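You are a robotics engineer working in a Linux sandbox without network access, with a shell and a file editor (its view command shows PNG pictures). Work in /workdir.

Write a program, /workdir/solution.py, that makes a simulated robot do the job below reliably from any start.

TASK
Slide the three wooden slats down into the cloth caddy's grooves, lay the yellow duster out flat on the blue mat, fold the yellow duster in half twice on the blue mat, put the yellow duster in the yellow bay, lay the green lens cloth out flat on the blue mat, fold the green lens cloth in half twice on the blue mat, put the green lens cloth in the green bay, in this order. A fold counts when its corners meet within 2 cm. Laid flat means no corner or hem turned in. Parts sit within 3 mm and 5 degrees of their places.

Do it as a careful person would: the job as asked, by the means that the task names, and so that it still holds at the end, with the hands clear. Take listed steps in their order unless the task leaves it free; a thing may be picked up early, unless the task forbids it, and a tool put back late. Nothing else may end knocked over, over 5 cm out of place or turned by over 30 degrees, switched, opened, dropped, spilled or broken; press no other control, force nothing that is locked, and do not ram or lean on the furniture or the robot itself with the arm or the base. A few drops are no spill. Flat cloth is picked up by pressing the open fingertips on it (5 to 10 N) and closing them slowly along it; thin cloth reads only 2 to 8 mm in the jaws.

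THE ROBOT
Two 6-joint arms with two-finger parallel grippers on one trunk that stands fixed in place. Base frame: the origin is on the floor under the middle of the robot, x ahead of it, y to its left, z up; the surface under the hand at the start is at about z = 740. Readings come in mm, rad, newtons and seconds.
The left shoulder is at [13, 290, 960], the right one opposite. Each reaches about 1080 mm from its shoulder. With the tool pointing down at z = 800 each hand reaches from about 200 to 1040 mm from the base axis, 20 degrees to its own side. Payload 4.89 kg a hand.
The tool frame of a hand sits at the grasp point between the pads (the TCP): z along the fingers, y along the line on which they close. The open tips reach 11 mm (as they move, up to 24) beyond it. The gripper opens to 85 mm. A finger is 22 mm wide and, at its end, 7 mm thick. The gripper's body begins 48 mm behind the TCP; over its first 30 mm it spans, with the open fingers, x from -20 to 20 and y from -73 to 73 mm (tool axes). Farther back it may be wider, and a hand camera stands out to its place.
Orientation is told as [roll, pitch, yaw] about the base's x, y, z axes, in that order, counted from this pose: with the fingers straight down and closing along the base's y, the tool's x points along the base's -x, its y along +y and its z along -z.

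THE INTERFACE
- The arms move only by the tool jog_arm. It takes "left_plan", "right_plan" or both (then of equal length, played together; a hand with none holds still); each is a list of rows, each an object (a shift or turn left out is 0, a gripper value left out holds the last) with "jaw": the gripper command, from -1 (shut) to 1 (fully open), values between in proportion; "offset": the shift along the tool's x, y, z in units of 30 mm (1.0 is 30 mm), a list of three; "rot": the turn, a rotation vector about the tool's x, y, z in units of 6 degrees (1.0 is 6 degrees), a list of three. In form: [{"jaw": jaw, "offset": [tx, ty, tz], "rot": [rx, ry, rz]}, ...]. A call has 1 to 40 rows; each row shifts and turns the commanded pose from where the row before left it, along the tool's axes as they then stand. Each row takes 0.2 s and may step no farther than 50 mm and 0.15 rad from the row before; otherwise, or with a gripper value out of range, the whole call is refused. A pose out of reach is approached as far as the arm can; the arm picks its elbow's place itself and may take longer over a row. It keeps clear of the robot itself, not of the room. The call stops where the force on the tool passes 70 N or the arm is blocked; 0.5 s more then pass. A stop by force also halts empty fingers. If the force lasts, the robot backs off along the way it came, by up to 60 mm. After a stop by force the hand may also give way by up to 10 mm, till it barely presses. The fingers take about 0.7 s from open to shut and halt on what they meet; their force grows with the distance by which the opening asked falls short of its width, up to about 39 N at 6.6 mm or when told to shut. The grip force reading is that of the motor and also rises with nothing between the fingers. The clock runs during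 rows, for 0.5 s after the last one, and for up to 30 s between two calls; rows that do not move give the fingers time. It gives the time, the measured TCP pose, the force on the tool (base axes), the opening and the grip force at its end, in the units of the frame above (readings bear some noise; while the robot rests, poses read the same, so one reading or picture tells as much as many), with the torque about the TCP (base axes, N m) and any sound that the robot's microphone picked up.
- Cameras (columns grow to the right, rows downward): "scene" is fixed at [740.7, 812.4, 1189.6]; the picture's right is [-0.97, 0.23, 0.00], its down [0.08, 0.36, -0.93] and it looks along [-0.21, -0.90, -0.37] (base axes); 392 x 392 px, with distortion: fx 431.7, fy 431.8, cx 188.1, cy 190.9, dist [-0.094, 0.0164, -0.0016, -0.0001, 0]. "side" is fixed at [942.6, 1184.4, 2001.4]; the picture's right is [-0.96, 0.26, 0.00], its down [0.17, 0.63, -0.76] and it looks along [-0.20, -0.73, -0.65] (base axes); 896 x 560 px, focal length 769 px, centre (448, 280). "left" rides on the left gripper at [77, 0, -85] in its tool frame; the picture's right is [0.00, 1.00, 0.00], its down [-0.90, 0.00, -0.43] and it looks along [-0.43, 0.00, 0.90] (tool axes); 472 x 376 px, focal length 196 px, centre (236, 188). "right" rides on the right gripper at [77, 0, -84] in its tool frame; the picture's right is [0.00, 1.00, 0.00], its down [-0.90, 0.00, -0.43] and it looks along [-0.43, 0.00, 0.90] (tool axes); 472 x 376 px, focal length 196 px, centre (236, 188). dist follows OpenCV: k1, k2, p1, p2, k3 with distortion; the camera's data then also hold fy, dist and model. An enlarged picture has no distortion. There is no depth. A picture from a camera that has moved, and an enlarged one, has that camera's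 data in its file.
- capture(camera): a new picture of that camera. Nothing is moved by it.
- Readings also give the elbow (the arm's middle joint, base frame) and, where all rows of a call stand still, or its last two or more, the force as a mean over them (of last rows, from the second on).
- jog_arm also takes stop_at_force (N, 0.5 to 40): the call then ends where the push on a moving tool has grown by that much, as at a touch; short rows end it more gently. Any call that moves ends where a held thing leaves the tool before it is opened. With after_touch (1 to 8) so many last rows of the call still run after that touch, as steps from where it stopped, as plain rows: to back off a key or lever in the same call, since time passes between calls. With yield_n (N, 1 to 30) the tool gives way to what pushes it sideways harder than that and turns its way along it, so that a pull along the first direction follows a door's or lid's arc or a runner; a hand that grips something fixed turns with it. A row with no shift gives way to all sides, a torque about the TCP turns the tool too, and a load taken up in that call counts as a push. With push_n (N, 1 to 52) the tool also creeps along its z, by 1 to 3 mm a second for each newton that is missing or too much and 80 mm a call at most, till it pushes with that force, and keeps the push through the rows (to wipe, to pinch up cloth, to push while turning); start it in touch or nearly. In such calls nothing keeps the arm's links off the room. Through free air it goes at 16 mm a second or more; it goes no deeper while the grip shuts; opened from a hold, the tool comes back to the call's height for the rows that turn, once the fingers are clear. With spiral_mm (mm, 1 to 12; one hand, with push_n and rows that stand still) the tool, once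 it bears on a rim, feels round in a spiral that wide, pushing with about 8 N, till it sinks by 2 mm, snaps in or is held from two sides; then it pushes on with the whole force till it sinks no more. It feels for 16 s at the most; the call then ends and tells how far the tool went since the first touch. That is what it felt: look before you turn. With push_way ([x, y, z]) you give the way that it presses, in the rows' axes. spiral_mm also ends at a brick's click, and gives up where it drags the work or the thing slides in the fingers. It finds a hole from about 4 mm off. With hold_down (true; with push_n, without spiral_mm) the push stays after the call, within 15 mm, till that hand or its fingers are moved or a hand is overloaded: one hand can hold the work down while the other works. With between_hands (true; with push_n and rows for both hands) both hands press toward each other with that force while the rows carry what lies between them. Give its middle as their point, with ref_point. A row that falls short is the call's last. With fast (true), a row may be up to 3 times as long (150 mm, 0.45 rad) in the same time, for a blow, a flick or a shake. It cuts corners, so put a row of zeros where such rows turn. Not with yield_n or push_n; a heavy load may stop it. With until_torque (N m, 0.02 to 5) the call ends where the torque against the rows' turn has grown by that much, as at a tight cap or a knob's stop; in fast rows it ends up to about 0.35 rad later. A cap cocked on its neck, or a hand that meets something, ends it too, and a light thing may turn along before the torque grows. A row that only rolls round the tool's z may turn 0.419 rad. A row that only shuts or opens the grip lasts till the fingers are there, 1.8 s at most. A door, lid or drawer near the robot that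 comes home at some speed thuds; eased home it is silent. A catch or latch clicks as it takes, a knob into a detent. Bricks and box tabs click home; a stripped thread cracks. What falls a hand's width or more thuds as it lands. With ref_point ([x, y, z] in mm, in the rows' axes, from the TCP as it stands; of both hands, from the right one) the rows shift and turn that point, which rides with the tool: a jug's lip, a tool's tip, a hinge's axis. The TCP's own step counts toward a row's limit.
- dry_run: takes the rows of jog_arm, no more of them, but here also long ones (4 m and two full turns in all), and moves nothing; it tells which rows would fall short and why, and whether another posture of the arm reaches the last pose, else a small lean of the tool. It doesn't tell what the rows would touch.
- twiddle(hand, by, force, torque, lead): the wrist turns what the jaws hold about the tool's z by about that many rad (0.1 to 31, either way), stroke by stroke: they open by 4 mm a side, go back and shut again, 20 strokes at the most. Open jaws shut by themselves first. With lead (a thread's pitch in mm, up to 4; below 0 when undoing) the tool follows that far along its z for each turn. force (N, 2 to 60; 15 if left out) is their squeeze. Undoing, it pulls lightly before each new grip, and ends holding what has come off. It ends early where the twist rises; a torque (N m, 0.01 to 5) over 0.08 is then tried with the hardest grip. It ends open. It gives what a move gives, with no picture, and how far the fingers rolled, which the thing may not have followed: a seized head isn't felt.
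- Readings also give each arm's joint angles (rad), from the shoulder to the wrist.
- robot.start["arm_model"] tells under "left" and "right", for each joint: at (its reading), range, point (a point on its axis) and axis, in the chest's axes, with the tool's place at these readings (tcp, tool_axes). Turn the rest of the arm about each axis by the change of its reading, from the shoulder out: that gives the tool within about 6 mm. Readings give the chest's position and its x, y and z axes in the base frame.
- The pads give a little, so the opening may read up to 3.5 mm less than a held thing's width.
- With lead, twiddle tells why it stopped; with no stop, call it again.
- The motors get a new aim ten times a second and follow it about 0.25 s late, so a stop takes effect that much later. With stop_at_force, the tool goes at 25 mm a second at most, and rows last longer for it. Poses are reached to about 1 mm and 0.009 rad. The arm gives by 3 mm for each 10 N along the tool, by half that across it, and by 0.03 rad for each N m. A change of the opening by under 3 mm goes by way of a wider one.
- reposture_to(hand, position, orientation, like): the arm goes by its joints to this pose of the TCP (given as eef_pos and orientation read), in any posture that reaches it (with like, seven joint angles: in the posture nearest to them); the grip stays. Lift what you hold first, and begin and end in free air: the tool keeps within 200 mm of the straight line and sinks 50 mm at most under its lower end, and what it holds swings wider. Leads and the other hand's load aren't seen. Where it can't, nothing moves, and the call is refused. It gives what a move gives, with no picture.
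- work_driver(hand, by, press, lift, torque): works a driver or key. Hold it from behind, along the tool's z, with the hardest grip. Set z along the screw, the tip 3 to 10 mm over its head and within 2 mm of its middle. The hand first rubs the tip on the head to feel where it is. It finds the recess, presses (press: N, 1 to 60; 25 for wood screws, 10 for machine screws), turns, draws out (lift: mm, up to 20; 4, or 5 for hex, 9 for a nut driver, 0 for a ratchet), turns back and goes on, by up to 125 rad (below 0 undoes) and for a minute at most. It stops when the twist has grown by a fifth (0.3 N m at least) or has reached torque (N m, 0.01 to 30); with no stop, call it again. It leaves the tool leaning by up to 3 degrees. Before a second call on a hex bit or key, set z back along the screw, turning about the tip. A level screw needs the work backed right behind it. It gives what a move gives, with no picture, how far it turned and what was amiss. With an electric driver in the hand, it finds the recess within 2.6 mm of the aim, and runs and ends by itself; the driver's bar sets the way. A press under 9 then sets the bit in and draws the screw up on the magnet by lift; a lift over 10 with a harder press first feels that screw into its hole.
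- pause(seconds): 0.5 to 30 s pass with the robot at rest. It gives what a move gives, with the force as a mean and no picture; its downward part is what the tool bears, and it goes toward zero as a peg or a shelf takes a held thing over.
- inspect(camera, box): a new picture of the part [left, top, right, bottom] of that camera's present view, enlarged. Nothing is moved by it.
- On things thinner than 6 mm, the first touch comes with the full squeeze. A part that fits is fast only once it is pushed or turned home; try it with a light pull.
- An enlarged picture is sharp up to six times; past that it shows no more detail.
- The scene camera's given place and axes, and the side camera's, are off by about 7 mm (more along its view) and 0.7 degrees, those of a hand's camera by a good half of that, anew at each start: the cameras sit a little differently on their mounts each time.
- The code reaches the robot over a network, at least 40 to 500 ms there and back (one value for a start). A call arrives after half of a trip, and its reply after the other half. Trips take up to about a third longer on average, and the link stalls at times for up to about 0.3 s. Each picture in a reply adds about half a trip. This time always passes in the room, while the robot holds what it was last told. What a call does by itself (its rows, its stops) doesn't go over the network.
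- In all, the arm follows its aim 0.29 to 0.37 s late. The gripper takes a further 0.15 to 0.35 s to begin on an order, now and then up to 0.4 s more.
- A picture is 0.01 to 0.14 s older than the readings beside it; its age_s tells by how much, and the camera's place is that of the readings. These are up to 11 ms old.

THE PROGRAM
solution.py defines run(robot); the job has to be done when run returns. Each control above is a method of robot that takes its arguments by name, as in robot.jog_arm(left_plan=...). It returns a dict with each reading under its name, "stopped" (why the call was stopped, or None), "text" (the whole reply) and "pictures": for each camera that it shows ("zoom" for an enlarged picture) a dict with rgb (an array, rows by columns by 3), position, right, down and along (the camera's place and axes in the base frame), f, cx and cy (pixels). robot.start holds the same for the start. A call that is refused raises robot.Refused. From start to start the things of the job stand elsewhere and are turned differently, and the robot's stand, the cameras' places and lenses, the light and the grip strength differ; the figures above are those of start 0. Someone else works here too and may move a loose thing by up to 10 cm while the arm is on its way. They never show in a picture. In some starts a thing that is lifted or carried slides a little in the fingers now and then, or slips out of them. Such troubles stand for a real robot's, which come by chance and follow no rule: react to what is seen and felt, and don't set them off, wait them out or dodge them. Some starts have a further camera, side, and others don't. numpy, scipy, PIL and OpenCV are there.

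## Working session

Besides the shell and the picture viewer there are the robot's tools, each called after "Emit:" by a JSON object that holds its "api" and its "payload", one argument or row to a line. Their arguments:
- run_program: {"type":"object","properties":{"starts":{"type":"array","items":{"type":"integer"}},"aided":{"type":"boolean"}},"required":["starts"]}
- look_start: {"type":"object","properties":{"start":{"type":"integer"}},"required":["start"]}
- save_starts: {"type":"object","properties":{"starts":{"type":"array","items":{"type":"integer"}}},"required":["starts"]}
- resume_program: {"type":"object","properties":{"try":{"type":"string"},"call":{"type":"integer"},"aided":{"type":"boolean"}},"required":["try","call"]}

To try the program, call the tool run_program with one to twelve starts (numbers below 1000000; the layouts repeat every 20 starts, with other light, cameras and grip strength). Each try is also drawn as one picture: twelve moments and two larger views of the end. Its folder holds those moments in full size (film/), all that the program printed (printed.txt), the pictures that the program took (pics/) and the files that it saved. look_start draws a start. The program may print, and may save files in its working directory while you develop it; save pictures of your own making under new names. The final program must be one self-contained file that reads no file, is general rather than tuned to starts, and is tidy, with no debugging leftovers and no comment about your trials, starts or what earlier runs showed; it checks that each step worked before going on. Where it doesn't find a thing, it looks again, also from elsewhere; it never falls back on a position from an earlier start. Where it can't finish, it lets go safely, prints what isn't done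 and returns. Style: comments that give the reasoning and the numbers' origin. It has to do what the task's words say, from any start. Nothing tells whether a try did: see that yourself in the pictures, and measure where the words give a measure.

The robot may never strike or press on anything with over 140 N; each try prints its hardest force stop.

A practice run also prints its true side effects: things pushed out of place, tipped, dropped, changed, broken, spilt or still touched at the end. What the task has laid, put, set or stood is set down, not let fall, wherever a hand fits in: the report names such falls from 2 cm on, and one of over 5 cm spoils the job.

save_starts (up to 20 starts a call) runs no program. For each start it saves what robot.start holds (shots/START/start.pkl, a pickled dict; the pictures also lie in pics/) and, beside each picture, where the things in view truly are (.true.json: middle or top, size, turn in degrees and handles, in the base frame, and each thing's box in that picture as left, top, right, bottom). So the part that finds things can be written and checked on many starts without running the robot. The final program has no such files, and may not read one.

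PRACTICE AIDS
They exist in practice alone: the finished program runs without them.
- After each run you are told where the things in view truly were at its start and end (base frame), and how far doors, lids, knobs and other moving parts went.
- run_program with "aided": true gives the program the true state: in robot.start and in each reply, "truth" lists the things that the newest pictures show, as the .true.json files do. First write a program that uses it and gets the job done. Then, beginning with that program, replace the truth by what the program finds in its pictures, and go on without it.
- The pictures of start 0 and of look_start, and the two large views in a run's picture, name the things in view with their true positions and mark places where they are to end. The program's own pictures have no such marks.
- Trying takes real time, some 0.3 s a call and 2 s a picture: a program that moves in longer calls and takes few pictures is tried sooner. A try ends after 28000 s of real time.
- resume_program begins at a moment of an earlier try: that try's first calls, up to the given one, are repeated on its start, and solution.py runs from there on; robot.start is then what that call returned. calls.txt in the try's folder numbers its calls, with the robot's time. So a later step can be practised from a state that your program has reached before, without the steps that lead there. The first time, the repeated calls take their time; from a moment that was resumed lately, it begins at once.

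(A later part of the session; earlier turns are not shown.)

```bash
cd /workdir; cat src/a_base.py src/b_vision.py
```

```text
import itertools
import math

import cv2
import numpy as np
from scipy import ndimage, optimize
from scipy.spatial.transform import Rotation

HANDS = ("left", "right")
DOWN = np.diag([-1.0, 1.0, -1.0])   # tool axes at orientation [0, 0, 0]
UP = np.array([0.0, 0.0, 1.0])
ROW_S = 0.2                         # a row's duration
FULL_OPEN = 85.0


class Trouble(Exception):
    """A step that can't be finished; the message says what is wrong."""


def unit(v):
    v = np.asarray(v, float)
    return v / max(np.linalg.norm(v), 1e-9)


def norm(v):
    return float(np.linalg.norm(v))


def at(xy, z):
    return np.array([xy[0], xy[1], z], float)


def heading(v):
    return math.atan2(v[1], v[0])


def way(angle):
    return np.array([math.cos(angle), math.sin(angle)])


def left_of(v):
    return np.array([-v[1], v[0]])


def wrap(angle, period=2 * math.pi):
    return (angle + period / 2) % period - period / 2


def turn(rotvec):
    return Rotation.from_rotvec(rotvec).as_matrix()


def rotvec_between(a, b):
    """The turn from axes a to axes b, in a's own axes."""
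    return Rotation.from_matrix(a.T @ b).as_rotvec()


def tool_axes(yaw=0.0, lean=(0.0, 0.0)):
    """Fingers down, turned by yaw; the wrist then leans over toward `lean`
    (a level vector whose length is the angle)."""
    return turn([-lean[1], lean[0], 0.0]) @ turn([0.0, 0.0, yaw]) @ DOWN


def tip_length(opening):
    """How far the fingertips reach beyond the TCP: they swing on an arc, from
    11 mm when open to 24 mm when shut (the robot's description)."""
    return 24.0 - 13.0 * (opening / FULL_OPEN) ** 2.2


class Pose:
    def __init__(self, p, axes):
        self.p = np.array(p, float)
        self.axes = np.array(axes, float)

    def moved(self, shift):
        return Pose(self.p + shift, self.axes)

    def raised(self, dz):
        return self.moved(UP * dz)

    def at_height(self, z):
        return Pose(at(self.p, z), self.axes)

    def toward(self, other, s):
        return Pose(self.p + s * (other.p - self.p),
                    self.axes @ turn(s * rotvec_between(self.axes, other.axes)))


class Rig:
    """The robot behind absolute poses: keeps the commanded pose of each hand
    and turns paths into rows."""

    def __init__(self, robot):
        self.robot = robot
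        self.reading = robot.start
        self.aim = {h: self.measured(h) for h in HANDS}
        self.gap = {h: FULL_OPEN for h in HANDS}
        self.mount = {h: np.zeros(6) for h in HANDS}
        self.balance = {h: np.ones(3) for h in HANDS}

    def measured(self, hand):
        r = self.reading
        return Pose(r[hand + "_eef_pos"],
                    Rotation.from_euler("xyz", r[hand + "_orientation"]).as_matrix() @ DOWN)

    def opening(self, hand):
        return self.reading[hand + "_opening"]

    def force(self, hand):
        r = self.reading
        return np.array(r.get(hand + "_mean force", r[hand + "_wrist_force"]), float)

    def play(self, poses, gaps=None, **options):
        """Runs through one pose (and jaw gap) per row and hand. Returns why it stopped, or None."""
        gaps = gaps or {}
        count = max(len(v) for v in list(poses.values()) + list(gaps.values()))
        for first in range(0, count, 40):
            plans = {}
            for hand in set(poses) | set(gaps):
                rows = []
                for i in range(first, min(first + 40, count)):
                    row, now = {}, self.aim[hand]
                    if hand in poses:
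                        nxt = poses[hand][min(i, len(poses[hand]) - 1)]
                        row["offset"] = (now.axes.T @ (nxt.p - now.p) / 30.0).tolist()
                        row["rot"] = (rotvec_between(now.axes, nxt.axes) / math.radians(6)).tolist()
                        self.aim[hand] = nxt
                    if hand in gaps:
                        self.gap[hand] = gaps[hand][min(i, len(gaps[hand]) - 1)]
                        row["jaw"] = float(np.clip(2 * self.gap[hand] / FULL_OPEN - 1, -1, 1))
                    rows.append(row)
                plans[hand + "_plan"] = rows
            self.reading = self.robot.jog_arm(**plans, **options)
            trace(self, plans, options)
            stopped = self.reading["stopped"]
            if not stopped and "out of reach" in self.reading["text"]:
                stopped = "a pose was out of reach"
            if stopped or "push_n" in options or "yield_n" in options:
                for name in plans:
                    hand = name[:-len("_plan")]
                    self.aim[hand] = self.measured(hand)
            if stopped:
                return stopped
        return None

    def move(self, goals, speed=200.0, gaps=None, still=0, **options):
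        """Each hand in `goals` goes through its list of poses, the hands keeping in step.
        The last rows slow down, since the arm misses its aim in proportion to its speed."""
        paths = {h: [self.aim[h]] + (list(g) if isinstance(g, (list, tuple)) else [g])
                 for h, g in goals.items()}
        legs = len(next(iter(paths.values()))) - 1
        step = min(speed * ROW_S, 48.0)
        cost = [max(max(norm(p[i + 1].p - p[i].p) / step,
                        norm(rotvec_between(p[i].axes, p[i + 1].axes)) / 0.145, 1e-6)
                    for p in paths.values()) for i in range(legs)]
        marks = np.concatenate([[0.0], np.cumsum(cost)])
        total = marks[-1]
        ease = [0.4, 0.15] if step > 12 else []
        steps = np.array([1.0] * max(1, math.ceil(total - sum(ease))) + ease)
        along = np.interp(np.cumsum(steps) / steps.sum() * total, marks, np.arange(legs + 1))
        poses = {}
        for hand, p in paths.items():
            legs_at = np.minimum(along.astype(int), legs - 1)
            poses[hand] = [p[k].toward(p[k + 1], s - k) for k, s in zip(legs_at, along)]
            poses[hand] += [p[-1]] * still
        return self.play(poses, {h: [g] for h, g in (gaps or {}).items()}, **options)

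    def jaws(self, gaps):
        return self.play({}, {h: [g] for h, g in gaps.items()})

    def settle(self, goals, within=1.0, tries=3):
        """Takes out what the hands are off by, in free air."""
        for _ in range(tries):
            off = [h for h, g in goals.items()
                   if norm(self.measured(h).p - g.p) > within
                   or norm(rotvec_between(self.measured(h).axes, g.axes)) > 0.005 * within]
            if not off:
                return
            for h in off:
                self.aim[h] = self.measured(h)
            self.move({h: goals[h] for h in off}, speed=40)

    def look(self, hand, box=None, fingers=False):
        """A picture of that hand's camera: the part `box` enlarged, or the whole width of it,
        with or without the rows that show the fingers."""
        if box is None:
            picture = self.robot.capture(camera=hand)["pictures"][hand]
        else:
            picture = self.robot.inspect(camera=hand, box=[int(round(b)) for b in box])["pictures"]["zoom"]
        return View(picture, self.mount[hand], box is None and not fingers, self.balance[hand])


# ---------------------------------------------------------------- seeing

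FREE_ROWS = 204                     # above this row a hand's picture never shows its fingers
MIDDLE_BOX = (108, 0, 364, FREE_ROWS)   # that band's middle, in the picture's own proportions
UNSEEN, MAT, YELLOW, GREEN, WOOD, WHITE, OTHER = range(7)


def chroma(rgb):
    """log(R/G) and log(B/G): a shadow hardly changes them."""
    rgb = np.asarray(rgb, np.float32) + 3.0
    return np.log(rgb[..., 0] / rgb[..., 1]), np.log(rgb[..., 2] / rgb[..., 1])


def colour_classes(rgb):
    """Limits lie halfway between the clusters of (log R/G, log B/G), which a colour cast
    shifts by about 0.1: mat (-0.3, 0.15), yellow (0.23, -1.0 to -1.6), green (-0.55, -0.5),
    wood (0.35, -0.4), white (0.05, -0.13)."""
    u, v = chroma(rgb)
    label = np.full(u.shape, OTHER, np.uint8)
    label[(np.abs(u - 0.02) < 0.14) & (v < 0.03) & (v > -0.45) & (rgb.max(axis=-1) > 60)] = WHITE
    label[(u < -0.06) & (v - u > 0.12) & (v > -0.2)] = MAT
    label[(u > 0.16) & (u < 0.7) & (v < -0.15) & (v < -0.55 * u)] = WOOD
    label[(u > -0.1) & (v < -0.4) & (v < -0.2 - 2.1 * u)] = YELLOW
    label[(u < -0.22) & (v < -0.2)] = GREEN
    return label


class View:
    """A hand camera's picture. `mount` is how the camera really sits against its given place:
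    a shift (mm) and a turn (rad) in the camera's own axes."""

    def __init__(self, picture, mount, crop, balance=(1, 1, 1)):
        rgb = picture["rgb"][:FREE_ROWS] if crop else picture["rgb"]
        self.rgb = cv2.GaussianBlur(rgb.astype(np.float32), (0, 0), 0.6) * np.float32(balance)
        self.f, self.cx, self.cy = picture["f"], picture["cx"], picture["cy"]
        self.given_place = np.array(picture["position"], float)
        axes = np.array([picture["right"], picture["down"], picture["along"]], float).T
        self.given_axes = Rotation.from_matrix(axes).as_matrix()
        self.remount(mount)

    def remount(self, mount):
        self.place = self.given_place + self.given_axes @ mount[:3]
        self.axes = self.given_axes @ turn(mount[3:])

    def project(self, points):
        """Array indices (column, row); a pixel's middle is half a pixel past its index."""
        local = (np.asarray(points, float) - self.place) @ self.axes
        depth = np.maximum(local[..., 2], 1e-3)
        return np.stack([self.cx - 0.5 + self.f * local[..., 0] / depth,
                         self.cy - 0.5 + self.f * local[..., 1] / depth], axis=-1)

    def rays(self, pixels):
        pixels = np.asarray(pixels, float)
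        local = np.stack([(pixels[..., 0] + 0.5 - self.cx) / self.f,
                          (pixels[..., 1] + 0.5 - self.cy) / self.f,
                          np.ones(pixels.shape[:-1])], axis=-1)
        return local @ self.axes.T

    def on_level(self, pixels, z):
        rays = self.rays(pixels)
        return self.place + rays * ((z - self.place[2]) / rays[..., 2])[..., None]

    def sample(self, pixels):
        """Colours at a 2-D array of pixels, and which of them lie in the picture."""
        pixels = np.asarray(pixels, np.float32)
        h, w = self.rgb.shape[:2]
        inside = ((pixels[..., 0] >= 0.5) & (pixels[..., 0] <= w - 1.5)
                  & (pixels[..., 1] >= 0.5) & (pixels[..., 1] <= h - 1.5))
        return cv2.remap(self.rgb, pixels[..., 0], pixels[..., 1], cv2.INTER_LINEAR), inside

    def classes_at(self, points):
        rgb, inside = self.sample(self.project(points))
        return np.where(inside, colour_classes(rgb), UNSEEN).astype(np.uint8)

    def crossings(self, points, outward, reach, inner, outer):
        """Looks along `outward` through each point (3-D) for the nearest change from colour class
        `inner` to one of `outer`. Returns the points' indices and the changes' pixels."""
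        steps = np.linspace(-reach, reach, 41)
        pixels = self.project(points[:, None] + steps[None, :, None] * outward[:, None])
        rgb, inside = self.sample(pixels)
        label = np.where(inside, colour_classes(rgb), UNSEEN)
        found, where = [], []
        for i in np.flatnonzero(inside[:, 20]):
            edges = np.flatnonzero(np.diff(np.r_[0, label[i] == inner, 0]))
            runs = [(a, b - 1) for a, b in zip(edges[::2], edges[1::2]) if b - a >= 4 and b <= 37]
            if not runs:
                continue
            first, last = min(runs, key=lambda run: abs(run[1] - 20))
            # The edge is where the colour is halfway between those 2.5 px to either side.
            span = int(np.clip(round(2.5 / max(norm(pixels[i, 1] - pixels[i, 0]), 1e-6)), 2, 14))
            lo, hi = max(last - span, first), min(last + span + 1, 40)
            if label[i, hi] not in outer:
                continue
            light = rgb[i, lo:hi + 1] ** 2.2 - rgb[i, lo] ** 2.2    # blur mixes light, not grey levels
            share = light @ light[-1] / (light[-1] @ light[-1] + 1e-6)
            k = int(np.argmax(share >= 0.5))
            if k == 0:
                continue
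            s = (0.5 - share[k - 1]) / (share[k] - share[k - 1])
            found.append(i)
            where.append(pixels[i, lo + k - 1] + s * (pixels[i, lo + k] - pixels[i, lo + k - 1]))
        return np.array(found, int), np.array(where, float).reshape(-1, 2)


class Grid:
    """A level patch of the table as an image: rows run along x, columns along y."""

    def __init__(self, low, high, cell):
        self.low, self.cell = np.array(low, float), float(cell)
        self.shape = tuple(np.ceil((np.array(high) - self.low) / cell).astype(int))

    @classmethod
    def around(cls, middle, half, cell):
        return cls(np.array(middle[:2]) - half, np.array(middle[:2]) + half, cell)

    def points(self, z):
        i, j = np.indices(self.shape)
        return np.stack([self.low[0] + i * self.cell, self.low[1] + j * self.cell,
                         np.full(self.shape, float(z))], axis=-1)

    def xy(self, index):
        return self.low + np.asarray(index, float) * self.cell

    def index(self, xy):
        return (np.asarray(xy, float) - self.low) / self.cell

    def value(self, image, xy):
        i = np.rint(self.index(xy)).astype(int)
        return image[np.clip(i[..., 0], 0, self.shape[0] - 1), np.clip(i[..., 1], 0, self.shape[1] - 1)]

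    def classes(self, views, z):
        """Each cell's colour class at height z, from the view that looks down on it most steeply."""
        points = self.points(z)
        label = np.zeros(self.shape, np.uint8)
        best = np.full(self.shape, np.inf)
        for view in views:
            seen = view.classes_at(points)
            slant = np.hypot(*(points[..., :2] - view.place[:2]).transpose(2, 0, 1)) / (view.place[2] - z)
            better = (seen != UNSEEN) & (slant < best)
            label[better], best[better] = seen[better], slant[better]
        return label

    def blobs(self, mask, least):
        """The mask's connected parts of at least `least` mm^2, largest first."""
        parts, count = ndimage.label(mask)
        areas = ndimage.sum(mask, parts, np.arange(1, count + 1)) * self.cell ** 2
        return [parts == k + 1 for k in np.argsort(-areas) if areas[k] >= least]

    def box(self, mask):
        """The smallest rectangle round a mask: middle, long side, short side, the long side's heading."""
        (x, y), (a, b), degrees = cv2.minAreaRect(self.xy(np.argwhere(mask)).astype(np.float32))
        angle = math.radians(degrees) + (0 if a >= b else math.pi / 2)
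        return np.array([x, y]), max(a, b) + self.cell, min(a, b) + self.cell, wrap(angle, math.pi)


def opened(mask, cells):
    return cv2.morphologyEx(mask.astype(np.uint8), cv2.MORPH_OPEN,
                            cv2.getStructuringElement(cv2.MORPH_ELLIPSE, (cells, cells))) > 0


def closed(mask, cells):
    return cv2.morphologyEx(mask.astype(np.uint8), cv2.MORPH_CLOSE,
                            cv2.getStructuringElement(cv2.MORPH_ELLIPSE, (cells, cells))) > 0


def grown(mask, cells):
    return ndimage.distance_transform_edt(~mask) <= cells
```

```bash
cd /workdir; cat src/c_things.py src/d_arms.py
```

```text
# ---------------------------------------------------------------- mat, caddy and slats

TABLE_Z = 740.0                     # from the robot's description
# The caddy and the slats, as measured on the things themselves (mm).
CADDY_LONG, CADDY_WIDE, CADDY_HIGH, CADDY_FLOOR = 398.0, 188.0, 40.0, 4.0
BAY_PITCH, BAY, LINER = 188.0, 176.0, 160.0     # groove to groove; side of a bay; side of its coloured liner
SLAT_LONG, SLAT_THICK, SLAT_HIGH = 179.0, 12.0, 46.0
FLOOR_Z = TABLE_Z + CADDY_FLOOR
WHOLE_TABLE = Grid((100, -800), (1100, 900), 3.0)


class Mat:
    def __init__(self, views):
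        grid = WHOLE_TABLE
        parts = grid.blobs(opened(grid.classes(views, TABLE_Z) == MAT, 3), 30000)
        if not parts:
            raise Trouble("the blue mat isn't in sight")
        self.middle, self.long, self.wide, angle = grid.box(np.any(parts, axis=0))
        self.along = way(angle) * np.sign(way(angle)[1])    # toward the robot's left
        self.across = -left_of(self.along)                  # away from the robot

    def room(self, xy):
        """How far points lie inside the mat's edge."""
        d = np.asarray(xy)[..., :2] - self.middle
        return np.minimum(self.long / 2 - np.abs(d @ self.along), self.wide / 2 - np.abs(d @ self.across))


class Caddy:
    def __init__(self, middle, angle):
        self.middle, self.angle = np.array(middle, float), float(angle)
        self.along = way(angle)                 # from the yellow bay to the green one
        self.across = left_of(self.along)

    def bay(self, colour):
        return self.middle + self.along * BAY_PITCH / 2 * (1 if colour == GREEN else -1)

    def groove(self, k):
        """The middle of the pair of grooves k = -1, 0 or 1."""
        return self.middle + self.along * BAY_PITCH * k

    def distance(self, xy):
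        """How far points lie outside the caddy (below 0 inside)."""
        d = np.asarray(xy)[..., :2] - self.middle
        return np.maximum(np.abs(d @ self.along) - CADDY_LONG / 2, np.abs(d @ self.across) - CADDY_WIDE / 2)


def find_caddy(views, mat):
    """A yellow and a green patch, one bay apart, with white between and beside them."""
    grid = WHOLE_TABLE
    label = grid.classes(views, FLOOR_Z)
    on_mat = mat.room(grid.points(0)) > -40
    patches = {c: [grid.box(b)[0] for b in grid.blobs(opened((label == c) & on_mat, 5), 0.4 * LINER ** 2)]
               for c in (YELLOW, GREEN)}
    for yellow in patches[YELLOW]:
        for green in patches[GREEN]:
            if abs(norm(green - yellow) - BAY_PITCH) < 25:
                return Caddy((yellow + green) / 2, heading(green - yellow))
    return None


def liner_edges(caddy, view, reach, colours):
    """Pixels on the liners' straight edges, each with its edge's outward normal and distance
    in the caddy's own axes."""
    axes = np.array([caddy.along, caddy.across])
    pixels, lines = [], []
    for colour in colours:
        centre = axes @ (caddy.bay(colour) - caddy.middle)
        for normal in np.array([(1, 0), (-1, 0), (0, 1), (0, -1)], float):
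            local = centre + normal * LINER / 2 + np.outer(np.linspace(-62, 62, 17), left_of(normal))
            points = np.c_[caddy.middle + local @ axes, np.full(len(local), FLOOR_Z)]
            # A wall or a slat hides the edge next to it from a camera that is beyond it.
            toward = view.place - points
            rise = (toward[:, :2] @ (normal @ axes)) / toward[:, 2] * (CADDY_HIGH + 6)
            points = points[rise < 4.0]
            if len(points):
                outward = np.tile(at(normal @ axes, 0), (len(points), 1))
                _, found = view.crossings(points, outward, reach, colour, (WHITE, WOOD, OTHER))
                pixels.extend(found)
                lines.extend([(*normal, centre @ normal + LINER / 2)] * len(found))
    return np.array(pixels).reshape(-1, 2), np.array(lines).reshape(-1, 3)


def fit_caddy(caddy, views, mount, free_caddy=True, free_mount=False, colours=(YELLOW, GREEN)):
    """Fits the caddy's place, or the camera's seat on its mount, or both, to the liners' edges.
    Returns the caddy, the mount and the edges' scatter in mm (inf if too few were seen)."""
    free = np.array([free_caddy] * 3 + [free_mount] * 6)
    scale = np.array([1, 1, 0.01, 1, 1, 1, 0.004, 0.004, 0.004])
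    state = np.r_[caddy.middle, caddy.angle, mount]

    def apply(values):
        state[free] = values * scale[free]
        for view in views:
            view.remount(state[3:])
        return Caddy(state[:2], state[2])

    def misfit(values, edges):
        now = apply(values)
        axes = np.array([now.along, now.across])
        off = [np.sum((view.on_level(pixels, FLOOR_Z)[:, :2] - now.middle) @ axes.T * lines[:, :2], axis=1)
               - lines[:, 2] for view, (pixels, lines) in zip(views, edges)]
        # The mount is off by some 4 mm and 0.4 degrees: a weak pull toward the given one.
        return np.concatenate(off + [0.3 * state[3:] / np.array([4, 4, 4, 0.007, 0.007, 0.007])])

    for reach in (18.0, 8.0, 5.0):
        caddy = apply(state[free] / scale[free])
        edges = [liner_edges(caddy, view, reach, colours) for view in views]
        lines = np.concatenate([e[1] for e in edges])
        if len(lines) < 24 or np.abs(lines[:, :2]).sum(axis=0).min() < 6:
            return caddy, state[3:].copy(), math.inf
        result = optimize.least_squares(misfit, state[free] / scale[free], args=(edges,),
                                        loss="cauchy", f_scale=reach / 14)
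        caddy = apply(result.x)
    return caddy, state[3:].copy(), 1.48 * float(np.median(np.abs(result.fun[:-6])))


# ---------------------------------------------------------------- the arms in the room

# Link sizes in mm, from robot.start["arm_model"]; the two arms are mirror images.
ARM_FOOT = {"left": np.array([60.0, 420.0, 960.0]), "right": np.array([60.0, -420.0, 960.0])}
SIDE = {"left": 1.0, "right": -1.0}
UPPER_ARM, FOREARM, WRIST_ASIDE, WRIST_OUT, WRIST_TO_TCP = 425.0, 392.0, 134.0, 100.0, 242.0
ROLL_LIMIT = 2.85                   # the last joint ends at 2.97 rad
ARM_ROOM = 35.0                     # kept between the arms in free moves
SAFE_Z = 900.0                      # a hand at this height passes over all that is on the table


def other(hand):
    return "right" if hand == "left" else "left"


class Posture:
    """Where an arm's links are when its tool has a given pose (elbow up)."""

    def __init__(self, hand, pose):
        foot, z = ARM_FOOT[hand], pose.axes[:, 2]
        wrist = pose.p - WRIST_TO_TCP * z
        d = (wrist - foot)[:2]
        self.heading = heading(d) + SIDE[hand] * math.asin(min(WRIST_ASIDE / max(norm(d), 1.0), 1.0))
        ahead = at(way(self.heading), 0)
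        left = at(left_of(ahead), 0)
        outward = SIDE[hand] * left
        link = unit(np.cross(z, left))
        knuckle = wrist - WRIST_OUT * link + (WRIST_ASIDE - 7) * outward
        forward, height = (knuckle - foot) @ ahead, knuckle[2] - foot[2]
        span = math.hypot(forward, height)
        bend = math.acos(np.clip((span ** 2 + UPPER_ARM ** 2 - FOREARM ** 2) / (2 * span * UPPER_ARM), -1, 1))
        rise = math.atan2(height, forward) + bend
        elbow = foot + UPPER_ARM * (math.cos(rise) * ahead + math.sin(rise) * UP)
        self.roll = math.atan2(np.cross(link, pose.axes[:, 0]) @ z, -link @ pose.axes[:, 0])
        # Nearly stretched the arm follows badly; folded up, the hand meets the upper arm.
        # Lower than the shoulders, the wrist must also stay ahead of the beam that carries them.
        self.spare = min(UPPER_ARM + FOREARM - 12 - span, forward - (150 if height < 120 else 110),
                         max(min(knuckle[0], wrist[0]) - 225, min(knuckle[2], wrist[2]) - 1000))
        camera = pose.p + pose.axes @ np.array([85.0, 0.0, -100.0])
        fingers = 45 * pose.axes[:, 1]
        self.capsules = [(foot - 138 * outward, elbow - 138 * outward, 62), (elbow - 150 * outward, elbow + 10 * outward, 62),
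                         (elbow, knuckle, 48), (knuckle + 15 * outward, wrist - WRIST_OUT * link, 48),
                         (wrist - (WRIST_OUT + 15) * link, wrist, 46), (wrist - 20 * z, pose.p - 95 * z, 46),
                         (camera, pose.p + pose.axes @ np.array([-45.0, 0.0, -130.0]), 30),
                         (pose.p - 65 * z - fingers, pose.p - 65 * z + fingers, 24), (pose.p - 60 * z, pose.p + 15 * z, 16)]

    def balls(self):
        s = np.linspace(0, 1, 9)[:, None]
        return (np.concatenate([a + s * (b - a) for a, b, _ in self.capsules]),
                np.repeat([r for _, _, r in self.capsules], len(s)))

    def gap_to(self, second):
        (p, r), (q, s) = self.balls(), second.balls()
        return float(np.min(np.linalg.norm(p[:, None] - q[None], axis=2) - r[:, None] - s[None]))


class Arms(Rig):
    """Free moves that keep off the wall, the other arm and the wrist's end stop."""

    def __init__(self, robot):
        super().__init__(robot)
        self.mat = None

    def wall_gap(self, posture):
        """A wall rises some 35 mm beyond the mat's right end: the arms stay over the mat."""
        if self.mat is None:
            return math.inf
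        points, radii = posture.balls()
        return float(np.min((points[:, :2] - self.mat.middle) @ self.mat.along - radii)) + self.mat.long / 2 + 10

    def can(self, hand, *poses):
        postures = [Posture(hand, pose) for pose in poses]
        return all(p.spare > 0 and abs(p.roll) < ROLL_LIMIT and self.wall_gap(p) > 0 for p in postures)

    def rest_poses(self, hand):
        places = ((430, 480, 1080), (330, 560, 1180)) if hand == "left" else (
            (430, -310, 1080), (330, -340, 1200), (720, -340, 1120))
        return [pose for pose in (Pose(p, tool_axes()) for p in places) if self.can(hand, pose)]

    def route(self, hand, goal, over):
        """Up to the height `over`, across and down, rolling the way that the wrist allows."""
        start = self.aim[hand]
        first = start.at_height(max(start.p[2], over))
        last = goal.at_height(max(goal.p[2], over))
        swing = rotvec_between(first.axes, last.axes)
        if abs(Posture(hand, last).roll - Posture(hand, first).roll) > 2.0 or norm(swing) > 2.0:
            middle = first.toward(last, 0.5)
            mean_roll = (Posture(hand, first).roll + Posture(hand, last).roll) / 2
            middle.axes = middle.axes @ turn([0, 0, Posture(hand, middle).roll - mean_roll])
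        else:
            middle = first.toward(last, 0.5)
        return [first, middle, last, goal]

    def route_gap(self, routes):
        paths = {h: [self.aim[h]] + routes.get(h, [self.aim[h]] * 4) for h in HANDS}
        return min(Posture("left", paths["left"][i].toward(paths["left"][i + 1], s))
                   .gap_to(Posture("right", paths["right"][i].toward(paths["right"][i + 1], s)))
                   for i in range(4) for s in (0.33, 0.67, 1.0))

    def travel(self, goals, over=SAFE_Z, gaps=None, speed=240.0, still=0, aside=False):
        """Takes hands through free air. A hand that has no goal and is in the way makes room."""
        goals = dict(goals)
        routes = {h: self.route(h, g, over) for h, g in goals.items()}
        if len(goals) == 1:
            (hand, goal), = goals.items()
            idle = other(hand)
            if aside or self.route_gap(routes) < ARM_ROOM:
                rest = max(self.rest_poses(idle), key=lambda pose: min(
                    min(Posture(idle, pose).gap_to(Posture(hand, p)) for p in routes[hand]), 2 * ARM_ROOM))
                routes[idle] = self.route(idle, rest, SAFE_Z)
                if self.route_gap(routes) < ARM_ROOM:
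                    self.move({idle: routes.pop(idle)}, speed=speed)
        stopped = self.move(routes, speed=speed, gaps=gaps, still=still)
        if stopped:
            raise Trouble("a free move was stopped: " + stopped)

    def view_pose(self, hand, target, height, yaws=(0.0,)):
        """A pose from which the point `target` is in the middle of the band that the fingers
        leave free. That middle lies 6 degrees ahead of the tool's z; the camera sits 77 mm
        behind the TCP and 85 mm above it. Far targets are looked at aslant."""
        for slant in (0.0, 0.15, 0.3, 0.45, 0.6):
            for yaw in yaws:
                for toward in (unit(ARM_FOOT[hand][:2] - target[:2]), -unit(ARM_FOOT[hand][:2] - target[:2]),
                               np.array([0.0, -SIDE[hand]])):
                    axes = tool_axes(yaw, slant * toward)
                    ray = axes @ np.array([-0.105, 0.0, 1.0])
                    camera = target + ray * height / ray[2]
                    pose = Pose(camera - axes @ np.array([77.0, 0.0, -85.0]), axes)
                    if self.can(hand, pose):
                        return pose
        return None
```

```bash
cd /workdir; cat src/e_slats.py src/f_site.py
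```

```text
# ---------------------------------------------------------------- the slats

SLAT_TOP_Z = TABLE_Z + SLAT_HIGH
SLAT_HOLD = 4.0                     # the TCP grips this far under a slat's top: 27 mm of pad on it
SLAT_JAW = 34.0                     # 11 mm to spare a side, and narrow enough between neighbours


class Slat:
    """A slat by its top face: the middle, and axes with x along it and z out of the face."""

    def __init__(self, middle, axes):
        self.middle, self.axes = np.array(middle, float), np.array(axes, float)
        self.covered = 0.0

    @classmethod
    def standing(cls, xy, angle, z=SLAT_TOP_Z):
        return cls(at(xy, z), turn([0, 0, angle]))

    @property
    def angle(self):
        return heading(self.axes[:, 0])


def find_slats(views, mat, caddy):
    """Standing slats outside the caddy. Seen from anywhere, a spot on a slat's outline is wood
    at its top and at its foot; cloth may hide a part of it, the mat's blue can't show there."""
    grid = Grid.around(mat.middle, np.abs(mat.along) * mat.long / 2 + np.abs(mat.across) * mat.wide / 2 + 20, 3.0)
    wood = np.zeros(grid.shape, bool)
    refuted = np.zeros(grid.shape, bool)
    for view in views:
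        top = view.classes_at(grid.points(SLAT_TOP_Z - 4))
        foot = view.classes_at(grid.points(TABLE_Z + 14))
        wood |= top == WOOD
        refuted |= ~grown(top != MAT, 1) | ~grown(foot != MAT, 1) | ~grown(top != WHITE, 1)
    xy = grid.points(0)
    refuted |= (mat.room(xy) < 14) | (caddy.distance(xy) < 2)
    # Anything wood-coloured that is much broader than a slat is something else.
    refuted |= grown(opened(wood & ~refuted, 13), 4)
    evidence = np.where(refuted, -2.0, wood.astype(float)).astype(np.float32)
    half = int(SLAT_LONG / 2 / grid.cell) + 2
    offsets = np.stack(np.indices((2 * half + 1,) * 2), axis=-1) * grid.cell - half * grid.cell
    angles = np.radians(np.arange(0, 180, 3))

    def stencil(angle, long, thick):
        inside = (np.clip((long / 2 - np.abs(offsets @ way(angle))) / grid.cell + 0.5, 0, 1)
                  * np.clip((thick / 2 - np.abs(offsets @ left_of(way(angle)))) / grid.cell + 0.5, 0, 1))
        return (inside / inside.sum()).astype(np.float32)

    slats = []
    for _ in range(3):
        best = (0.45, None, None)   # at least this share of it must be in sight
        for angle in angles:
            score = cv2.filter2D(evidence, -1, stencil(angle, SLAT_LONG, SLAT_THICK), borderType=cv2.BORDER_REPLICATE)
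            spot = np.unravel_index(np.argmax(score), score.shape)
            if score[spot] > best[0]:
                best = (score[spot], grid.xy(spot), angle)
        score, middle, angle = best
        if middle is None:
            break
        slat = Slat.standing(middle, angle)
        slat.covered = 1.0 - float(score)
        slats.append(slat)
        d = xy[..., :2] - middle
        evidence[(np.abs(d @ way(angle)) < SLAT_LONG / 2 + 3) & (np.abs(d @ left_of(way(angle))) < 14)] = -2.0
    return slats


def fit_slat(view, slat, reaches, sure_of_ends=False):
    """Shifts and turns a slat's top face onto its edges in a view from straight above it.
    None if it isn't there."""
    start, values = slat, np.zeros(3)
    # Cloth over an end looks like that end, so on the table an end counts only against the mat.
    beyond = (MAT, WHITE, OTHER, GREEN, YELLOW)

    def placed(v):
        return Slat(start.middle + start.axes[:, :2] @ v[:2], start.axes @ turn([0, 0, v[2] / 100]))

    def misfit(v, rays, normals):
        now = placed(v)
        up = now.axes[:, 2]
        hits = view.place + rays * (((now.middle - view.place) @ up) / (rays @ up))[:, None]
        local = ((hits - now.middle) @ now.axes)[:, :2]
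        off = np.sum(local * normals, axis=1) - np.abs(normals) @ np.array([SLAT_LONG, SLAT_THICK]) / 2
        return np.r_[off, 0.01 * v]

    along = np.linspace(-0.46, 0.46, 56) * SLAT_LONG
    local = np.array([(x, s * SLAT_THICK / 2, 0, s) for s in (1, -1) for x in along]
                     + [(s * SLAT_LONG / 2, y, s, 0) for s in (1, -1) for y in np.linspace(-3, 3, 7)])
    for reach in reaches:
        slat = placed(values)
        points = slat.middle + local[:, :2] @ slat.axes[:, :2].T
        outward = local[:, 2:] @ slat.axes[:, :2].T
        rays, normals = [], []
        for chosen, span, outer in ((local[:, 2] == 0, min(reach, 9.0), beyond[:5 if sure_of_ends else 2]),
                                    (local[:, 2] != 0, 2 * reach, beyond[:5 if sure_of_ends else 3])):
            found, pixels = view.crossings(points[chosen], outward[chosen], span, WOOD, outer)
            rays.append(view.rays(pixels))
            normals.append(local[chosen][found, 2:])
        if len(rays[0]) < 16 or len(rays[1]) < 3:
            return None
        result = optimize.least_squares(misfit, values, args=(np.concatenate(rays), np.concatenate(normals)),
                                        loss="cauchy", f_scale=reach / 10)
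        values = result.x
    return placed(values) if np.median(np.abs(result.fun)) < 1.0 else None


def slat_in_groove(view, caddy, k):
    """Whether wood shows all along groove k at the height of a seated slat's top."""
    along = np.linspace(-70, 70, 15)[:, None] * caddy.across
    points = np.c_[caddy.groove(k) + along, np.full(15, FLOOR_Z + SLAT_HIGH)]
    label = view.classes_at(points[None])[0]
    return np.mean(label == WOOD) > 0.7


class SlatWork:
    """Puts the slats into the grooves with the right hand, on whose side the caddy stands."""

    def __init__(self, site):
        self.site, self.arms = site, site.arms
        self.hand = "right"
        self.bias = np.zeros(3)

    def run(self):
        slats = find_slats(self.site.views, self.site.mat, self.site.caddy)
        for k in (1, 0, -1):
            for _ in range(5):
                if not slats:
                    slats = find_slats(self.site.survey(), self.site.mat, self.site.caddy)
                # Slats under cloth go last: lifting the cloth off one could upset its neighbour.
                slats.sort(key=lambda s: s.covered)
                held = self.pick(slats.pop(0)) if slats else None
                if held is not None and self.insert(held, k):
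                    break
                slats = []
            else:
                raise Trouble("a slat couldn't be brought into its groove")

    def grip_pose(self, slat):
        """Across the slat's middle, from whichever side twists the wrist less."""
        poses = [Pose(slat.middle - UP * SLAT_HOLD, tool_axes(slat.angle + flip)) for flip in (0, math.pi)]
        poses = [p for p in poses if self.arms.can(self.hand, p, p.raised(120))]
        return min(poses, key=lambda p: abs(Posture(self.hand, p).roll + 0.6), default=None)

    def pick(self, slat):
        """Lifts the slat. Returns it in the tool's axes, or None if it wasn't got."""
        arms, hand = self.arms, self.hand
        grip = self.grip_pose(slat)
        if grip is None:
            raise Trouble("a slat stands out of reach")
        overview = grip.moved(-45 * grip.axes[:, 0]).at_height(960)
        if not arms.can(hand, overview):
            overview = grip.at_height(900)
        arms.travel({hand: overview}, gaps={hand: SLAT_JAW}, still=1)
        slat = fit_slat(arms.look(hand, MIDDLE_BOX), slat, (12, 5, 3))
        grip = slat and self.grip_pose(slat)
        if grip is None:
            return None
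        # A last look with the tips just over it, in case it was moved meanwhile.
        arms.travel({hand: grip.raised(40)}, over=850, still=1)
        view = arms.look(hand, (150, 30, 322, 200))
        if np.mean(view.classes_at((slat.middle + np.outer([25, 35, 45], grip.axes[:, 0]))[None]) != MAT) < 0.9:
            return None
        if arms.move({hand: grip}, speed=25, stop_at_force=8):
            arms.move({hand: grip.raised(60)}, speed=100)
            return None
        arms.settle({hand: grip}, within=1.5)
        arms.jaws({hand: 0.0})
        if abs(arms.opening(hand) - SLAT_THICK + 1) > 3.5:
            arms.jaws({hand: SLAT_JAW})
            arms.move({hand: grip.raised(80)}, speed=100)
            return None
        tool = arms.measured(hand)
        # The pads have squared it up; its x is counted toward the camera.
        middle = tool.axes.T @ (slat.middle - tool.p) * np.array([1, 0, 1])
        held = Slat(middle, np.diag([1.0, -1.0, -1.0]))
        # How it looks now, while it still stands, is the yardstick for any sliding later.
        seen = self.see_in_hand(held)
        self.bias = np.zeros(3) if seen is None else np.clip(seen.middle - held.middle, -4, 4)
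        note("bias", seen and self.bias)
        arms.move({hand: [grip.raised(8), grip.raised(70)]}, speed=120)
        return held

    def see_in_hand(self, held):
        tool = self.arms.measured(self.hand)
        view = self.arms.look(self.hand, (140, 0, 332, 190))
        for slid in (0, 12, -12):
            guess = Slat(tool.p + tool.axes @ (held.middle + (slid, 0, 0)), tool.axes @ held.axes)
            seen = fit_slat(view, guess, (5, 2, 1.5), True)
            if seen is not None:
                return Slat(tool.axes.T @ (seen.middle - tool.p), tool.axes.T @ seen.axes)
        return None

    def corrected(self, held, seen):
        slid = (seen.middle - self.bias - held.middle)[0]
        return Slat(held.middle + (slid * (abs(slid) > 1.5), 0, 0), held.axes)

    def press_home(self, k):
        """Presses on the slat with the shut fingertips and feels that its top is where it belongs."""
        arms, hand = self.arms, self.hand
        top = Pose(at(self.site.caddy.groove(k), FLOOR_Z + SLAT_HIGH + tip_length(0)), arms.aim[hand].axes)
        arms.jaws({hand: 0.0})
        arms.move({hand: top.raised(14)}, speed=80)
        arms.move({hand: top.raised(-5)}, speed=15, stop_at_force=10)
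        proud = arms.measured(hand).p[2] - top.p[2]
        note("proud", proud)
        arms.move({hand: top.raised(45)}, speed=150)
        if proud > 2.5:
            raise Trouble("a slat sticks in its groove")

    def entry_pose(self, held, k, out, height, tip):
        """The tool's pose with the slat over groove k, tipped down by `tip` at the camera's end,
        that end's lower corner `out` from the wall's inner face and at `height`."""
        caddy = self.site.caddy
        toward = caddy.across * np.sign(caddy.across[1])
        axes = turn([0, 0, heading(toward)]) @ turn([0, tip, 0])
        corner = at(caddy.groove(k) + toward * (CADDY_WIDE / 2 - CADDY_FLOOR - out), height)
        middle = corner - axes @ np.array([SLAT_LONG / 2, 0, -SLAT_HIGH])
        tool = axes @ held.axes.T
        return Pose(middle - tool @ held.middle, tool)

    def insert(self, held, k):
        """The slat is only 1 mm shorter than the caddy is wide inside, but the ribs are 6 mm deep.
        So one end goes between its ribs first, 3 mm short of the wall, slides up to the wall, and
        the other end then comes down in its place."""
        arms, hand, site = self.arms, self.hand, self.site
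        rim, tip = TABLE_Z + CADDY_HIGH, math.radians(4.5)
        arms.travel({hand: self.entry_pose(held, k, 3, rim + 22, tip)}, over=855, still=1)
        for attempt in range(5):
            if arms.opening(hand) < 6:
                return False
            # The slat may have slid in the fingers and the caddy may have been pushed.
            seen = self.see_in_hand(held)
            note("held", seen and (seen.middle - self.bias - held.middle, np.degrees(rotvec_between(held.axes, seen.axes))))
            if seen is not None:
                held = self.corrected(held, seen)
            if not site.check_caddy(arms.look(hand)):
                site.find_caddy_again(hand)
                arms.travel({hand: self.entry_pose(held, k, 3, rim + 22, tip)}, over=855, still=1)
                continue
            over = self.entry_pose(held, k, 3, rim + 3, tip)
            arms.move({hand: over}, speed=40)
            arms.settle({hand: over}, within=0.8)
            path = [self.entry_pose(held, k, *stage) for stage in
                    ((3, rim - 4, tip), (-1, rim - 4, tip), (-0.7, rim - 5, tip / 2), (-0.3, rim - 6, 0), (0.2, rim - 10, 0))]
            blocked = arms.move({hand: path}, speed=10, stop_at_force=12)
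            seat = self.entry_pose(held, k, 0.5, FLOOR_Z, 0)
            if not blocked:
                arms.move({hand: seat.raised(-5)}, speed=25, stop_at_force=12)
            left = arms.measured(hand).p[2] - seat.p[2]
            note("seat", k, round(left, 1), blocked is not None)
            # Stopped by the rim it would be 36 mm short; a few mm mean that it slid in the fingers.
            if left < 12.0:
                arms.jaws({hand: SLAT_JAW})
                arms.move({hand: arms.aim[hand].raised(70)}, speed=150)
                if left > 1.5:
                    self.press_home(k)
                return True
            arms.move({hand: [arms.aim[hand].at_height(over.p[2] + 8), self.entry_pose(held, k, 3, rim + 22, tip)]},
                      speed=40, still=1)
        raise Trouble("a slat wouldn't go into its groove")


# ---------------------------------------------------------------- the work place

class Site:
    """Finds the mat and the caddy, and trues the hand cameras up on the caddy's liners."""

    def __init__(self, arms):
        self.arms = arms
        self.mat = self.caddy = None
        self.views = []

    def survey(self, height=1120.0):
        """Both hands look down on the table from near and from far."""
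        self.by_hand = {h: [] for h in HANDS}
        rows = (400.0, 690.0) if self.mat is None else (self.mat.middle[0] - 90, min(self.mat.middle[0] + 130, 740))
        for x in rows:
            self.arms.travel({h: Pose((x, 200 * SIDE[h], height), tool_axes()) for h in HANDS},
                             gaps={h: FULL_OPEN for h in HANDS}, still=1)
            for hand in HANDS:
                self.by_hand[hand].append(self.arms.look(hand))
        self.views = self.by_hand["left"] + self.by_hand["right"]
        return self.views

    def locate(self):
        for height in (1120.0, 1200.0, 1050.0):
            self.survey(height)
            self.mat = self.arms.mat = Mat(self.views)
            self.caddy = find_caddy(self.views, self.mat)
            if self.caddy is not None and self.calibrate():
                self.mat = self.arms.mat = Mat(self.views)
                return
        raise Trouble("the caddy wasn't found")

    def caddy_view(self, hand, along, yaw, height):
        target = at(self.caddy.middle + along * self.caddy.along, FLOOR_Z)
        pose = self.arms.view_pose(hand, target, height, (yaw,))
        if pose is None:
            return []
        self.arms.travel({hand: pose}, still=2)
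        return [self.arms.look(hand)]

    def calibrate(self):
        """Views from opposite sides part the camera's offset from the caddy's place; views from
        its two ends part the camera's twist from the caddy's."""
        arms, quarter = self.arms, math.pi / 2
        for hand, spots in (("left", ((0, -quarter, 290), (-60, 0, 380))),
                            ("right", ((90, quarter, 240), (-90, quarter, 240), (0, 0, 400), (-90, -quarter, 240), (90, -quarter, 240)))):
            for spot in spots:
                self.by_hand[hand] += self.caddy_view(hand, *spot)
        for hand in ("right", "left"):
            views = self.by_hand[hand]
            caddy, mount, scatter = fit_caddy(self.caddy, views, arms.mount[hand], hand == "right", True)
            note("calibrated", hand, caddy.middle, round(math.degrees(caddy.angle), 2), mount[:3], np.degrees(mount[3:]), round(scatter, 2))
            if scatter > 0.8 or norm(mount[:3]) > 25 or norm(mount[3:]) > 0.04:
                return False
            self.caddy, arms.mount[hand] = caddy, mount
            # The floor between the liners is the white that takes out each camera's colour cast.
            strip = np.c_[caddy.middle + np.linspace(-50, 50, 21)[:, None] * caddy.across, np.full(21, FLOOR_Z)]
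            whites = [rgb[inside] for rgb, inside in (v.sample(v.project(strip[None])) for v in views)]
            white = np.median(np.concatenate(whites), axis=0)
            gain = np.clip(white[1] / white * np.exp([0.03, 0.0, -0.11]), 0.8, 1.25)
            arms.balance[hand] = arms.balance[hand] * gain
            for view in views:
                view.rgb *= gain.astype(np.float32)
        return True

    def check_caddy(self, view, colours=(YELLOW, GREEN)):
        """Brings the caddy's place up to date from a view of the right hand. False if it isn't there."""
        caddy, _, scatter = fit_caddy(self.caddy, [view], self.arms.mount["right"], colours=colours)
        note("caddy", caddy.middle, round(math.degrees(caddy.angle), 2), round(scatter, 2))
        if scatter < 0.6:
            self.caddy = caddy
        return scatter < 0.6

    def find_caddy_again(self, hand):
        for height in (420, 520):
            views = self.caddy_view(hand, 0, -math.pi / 2, height)
            caddy = find_caddy(views, self.mat)
            if caddy is not None:
                self.caddy = caddy
                if self.check_caddy(views[0]):
                    return
        raise Trouble("the caddy wasn't found again")
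```

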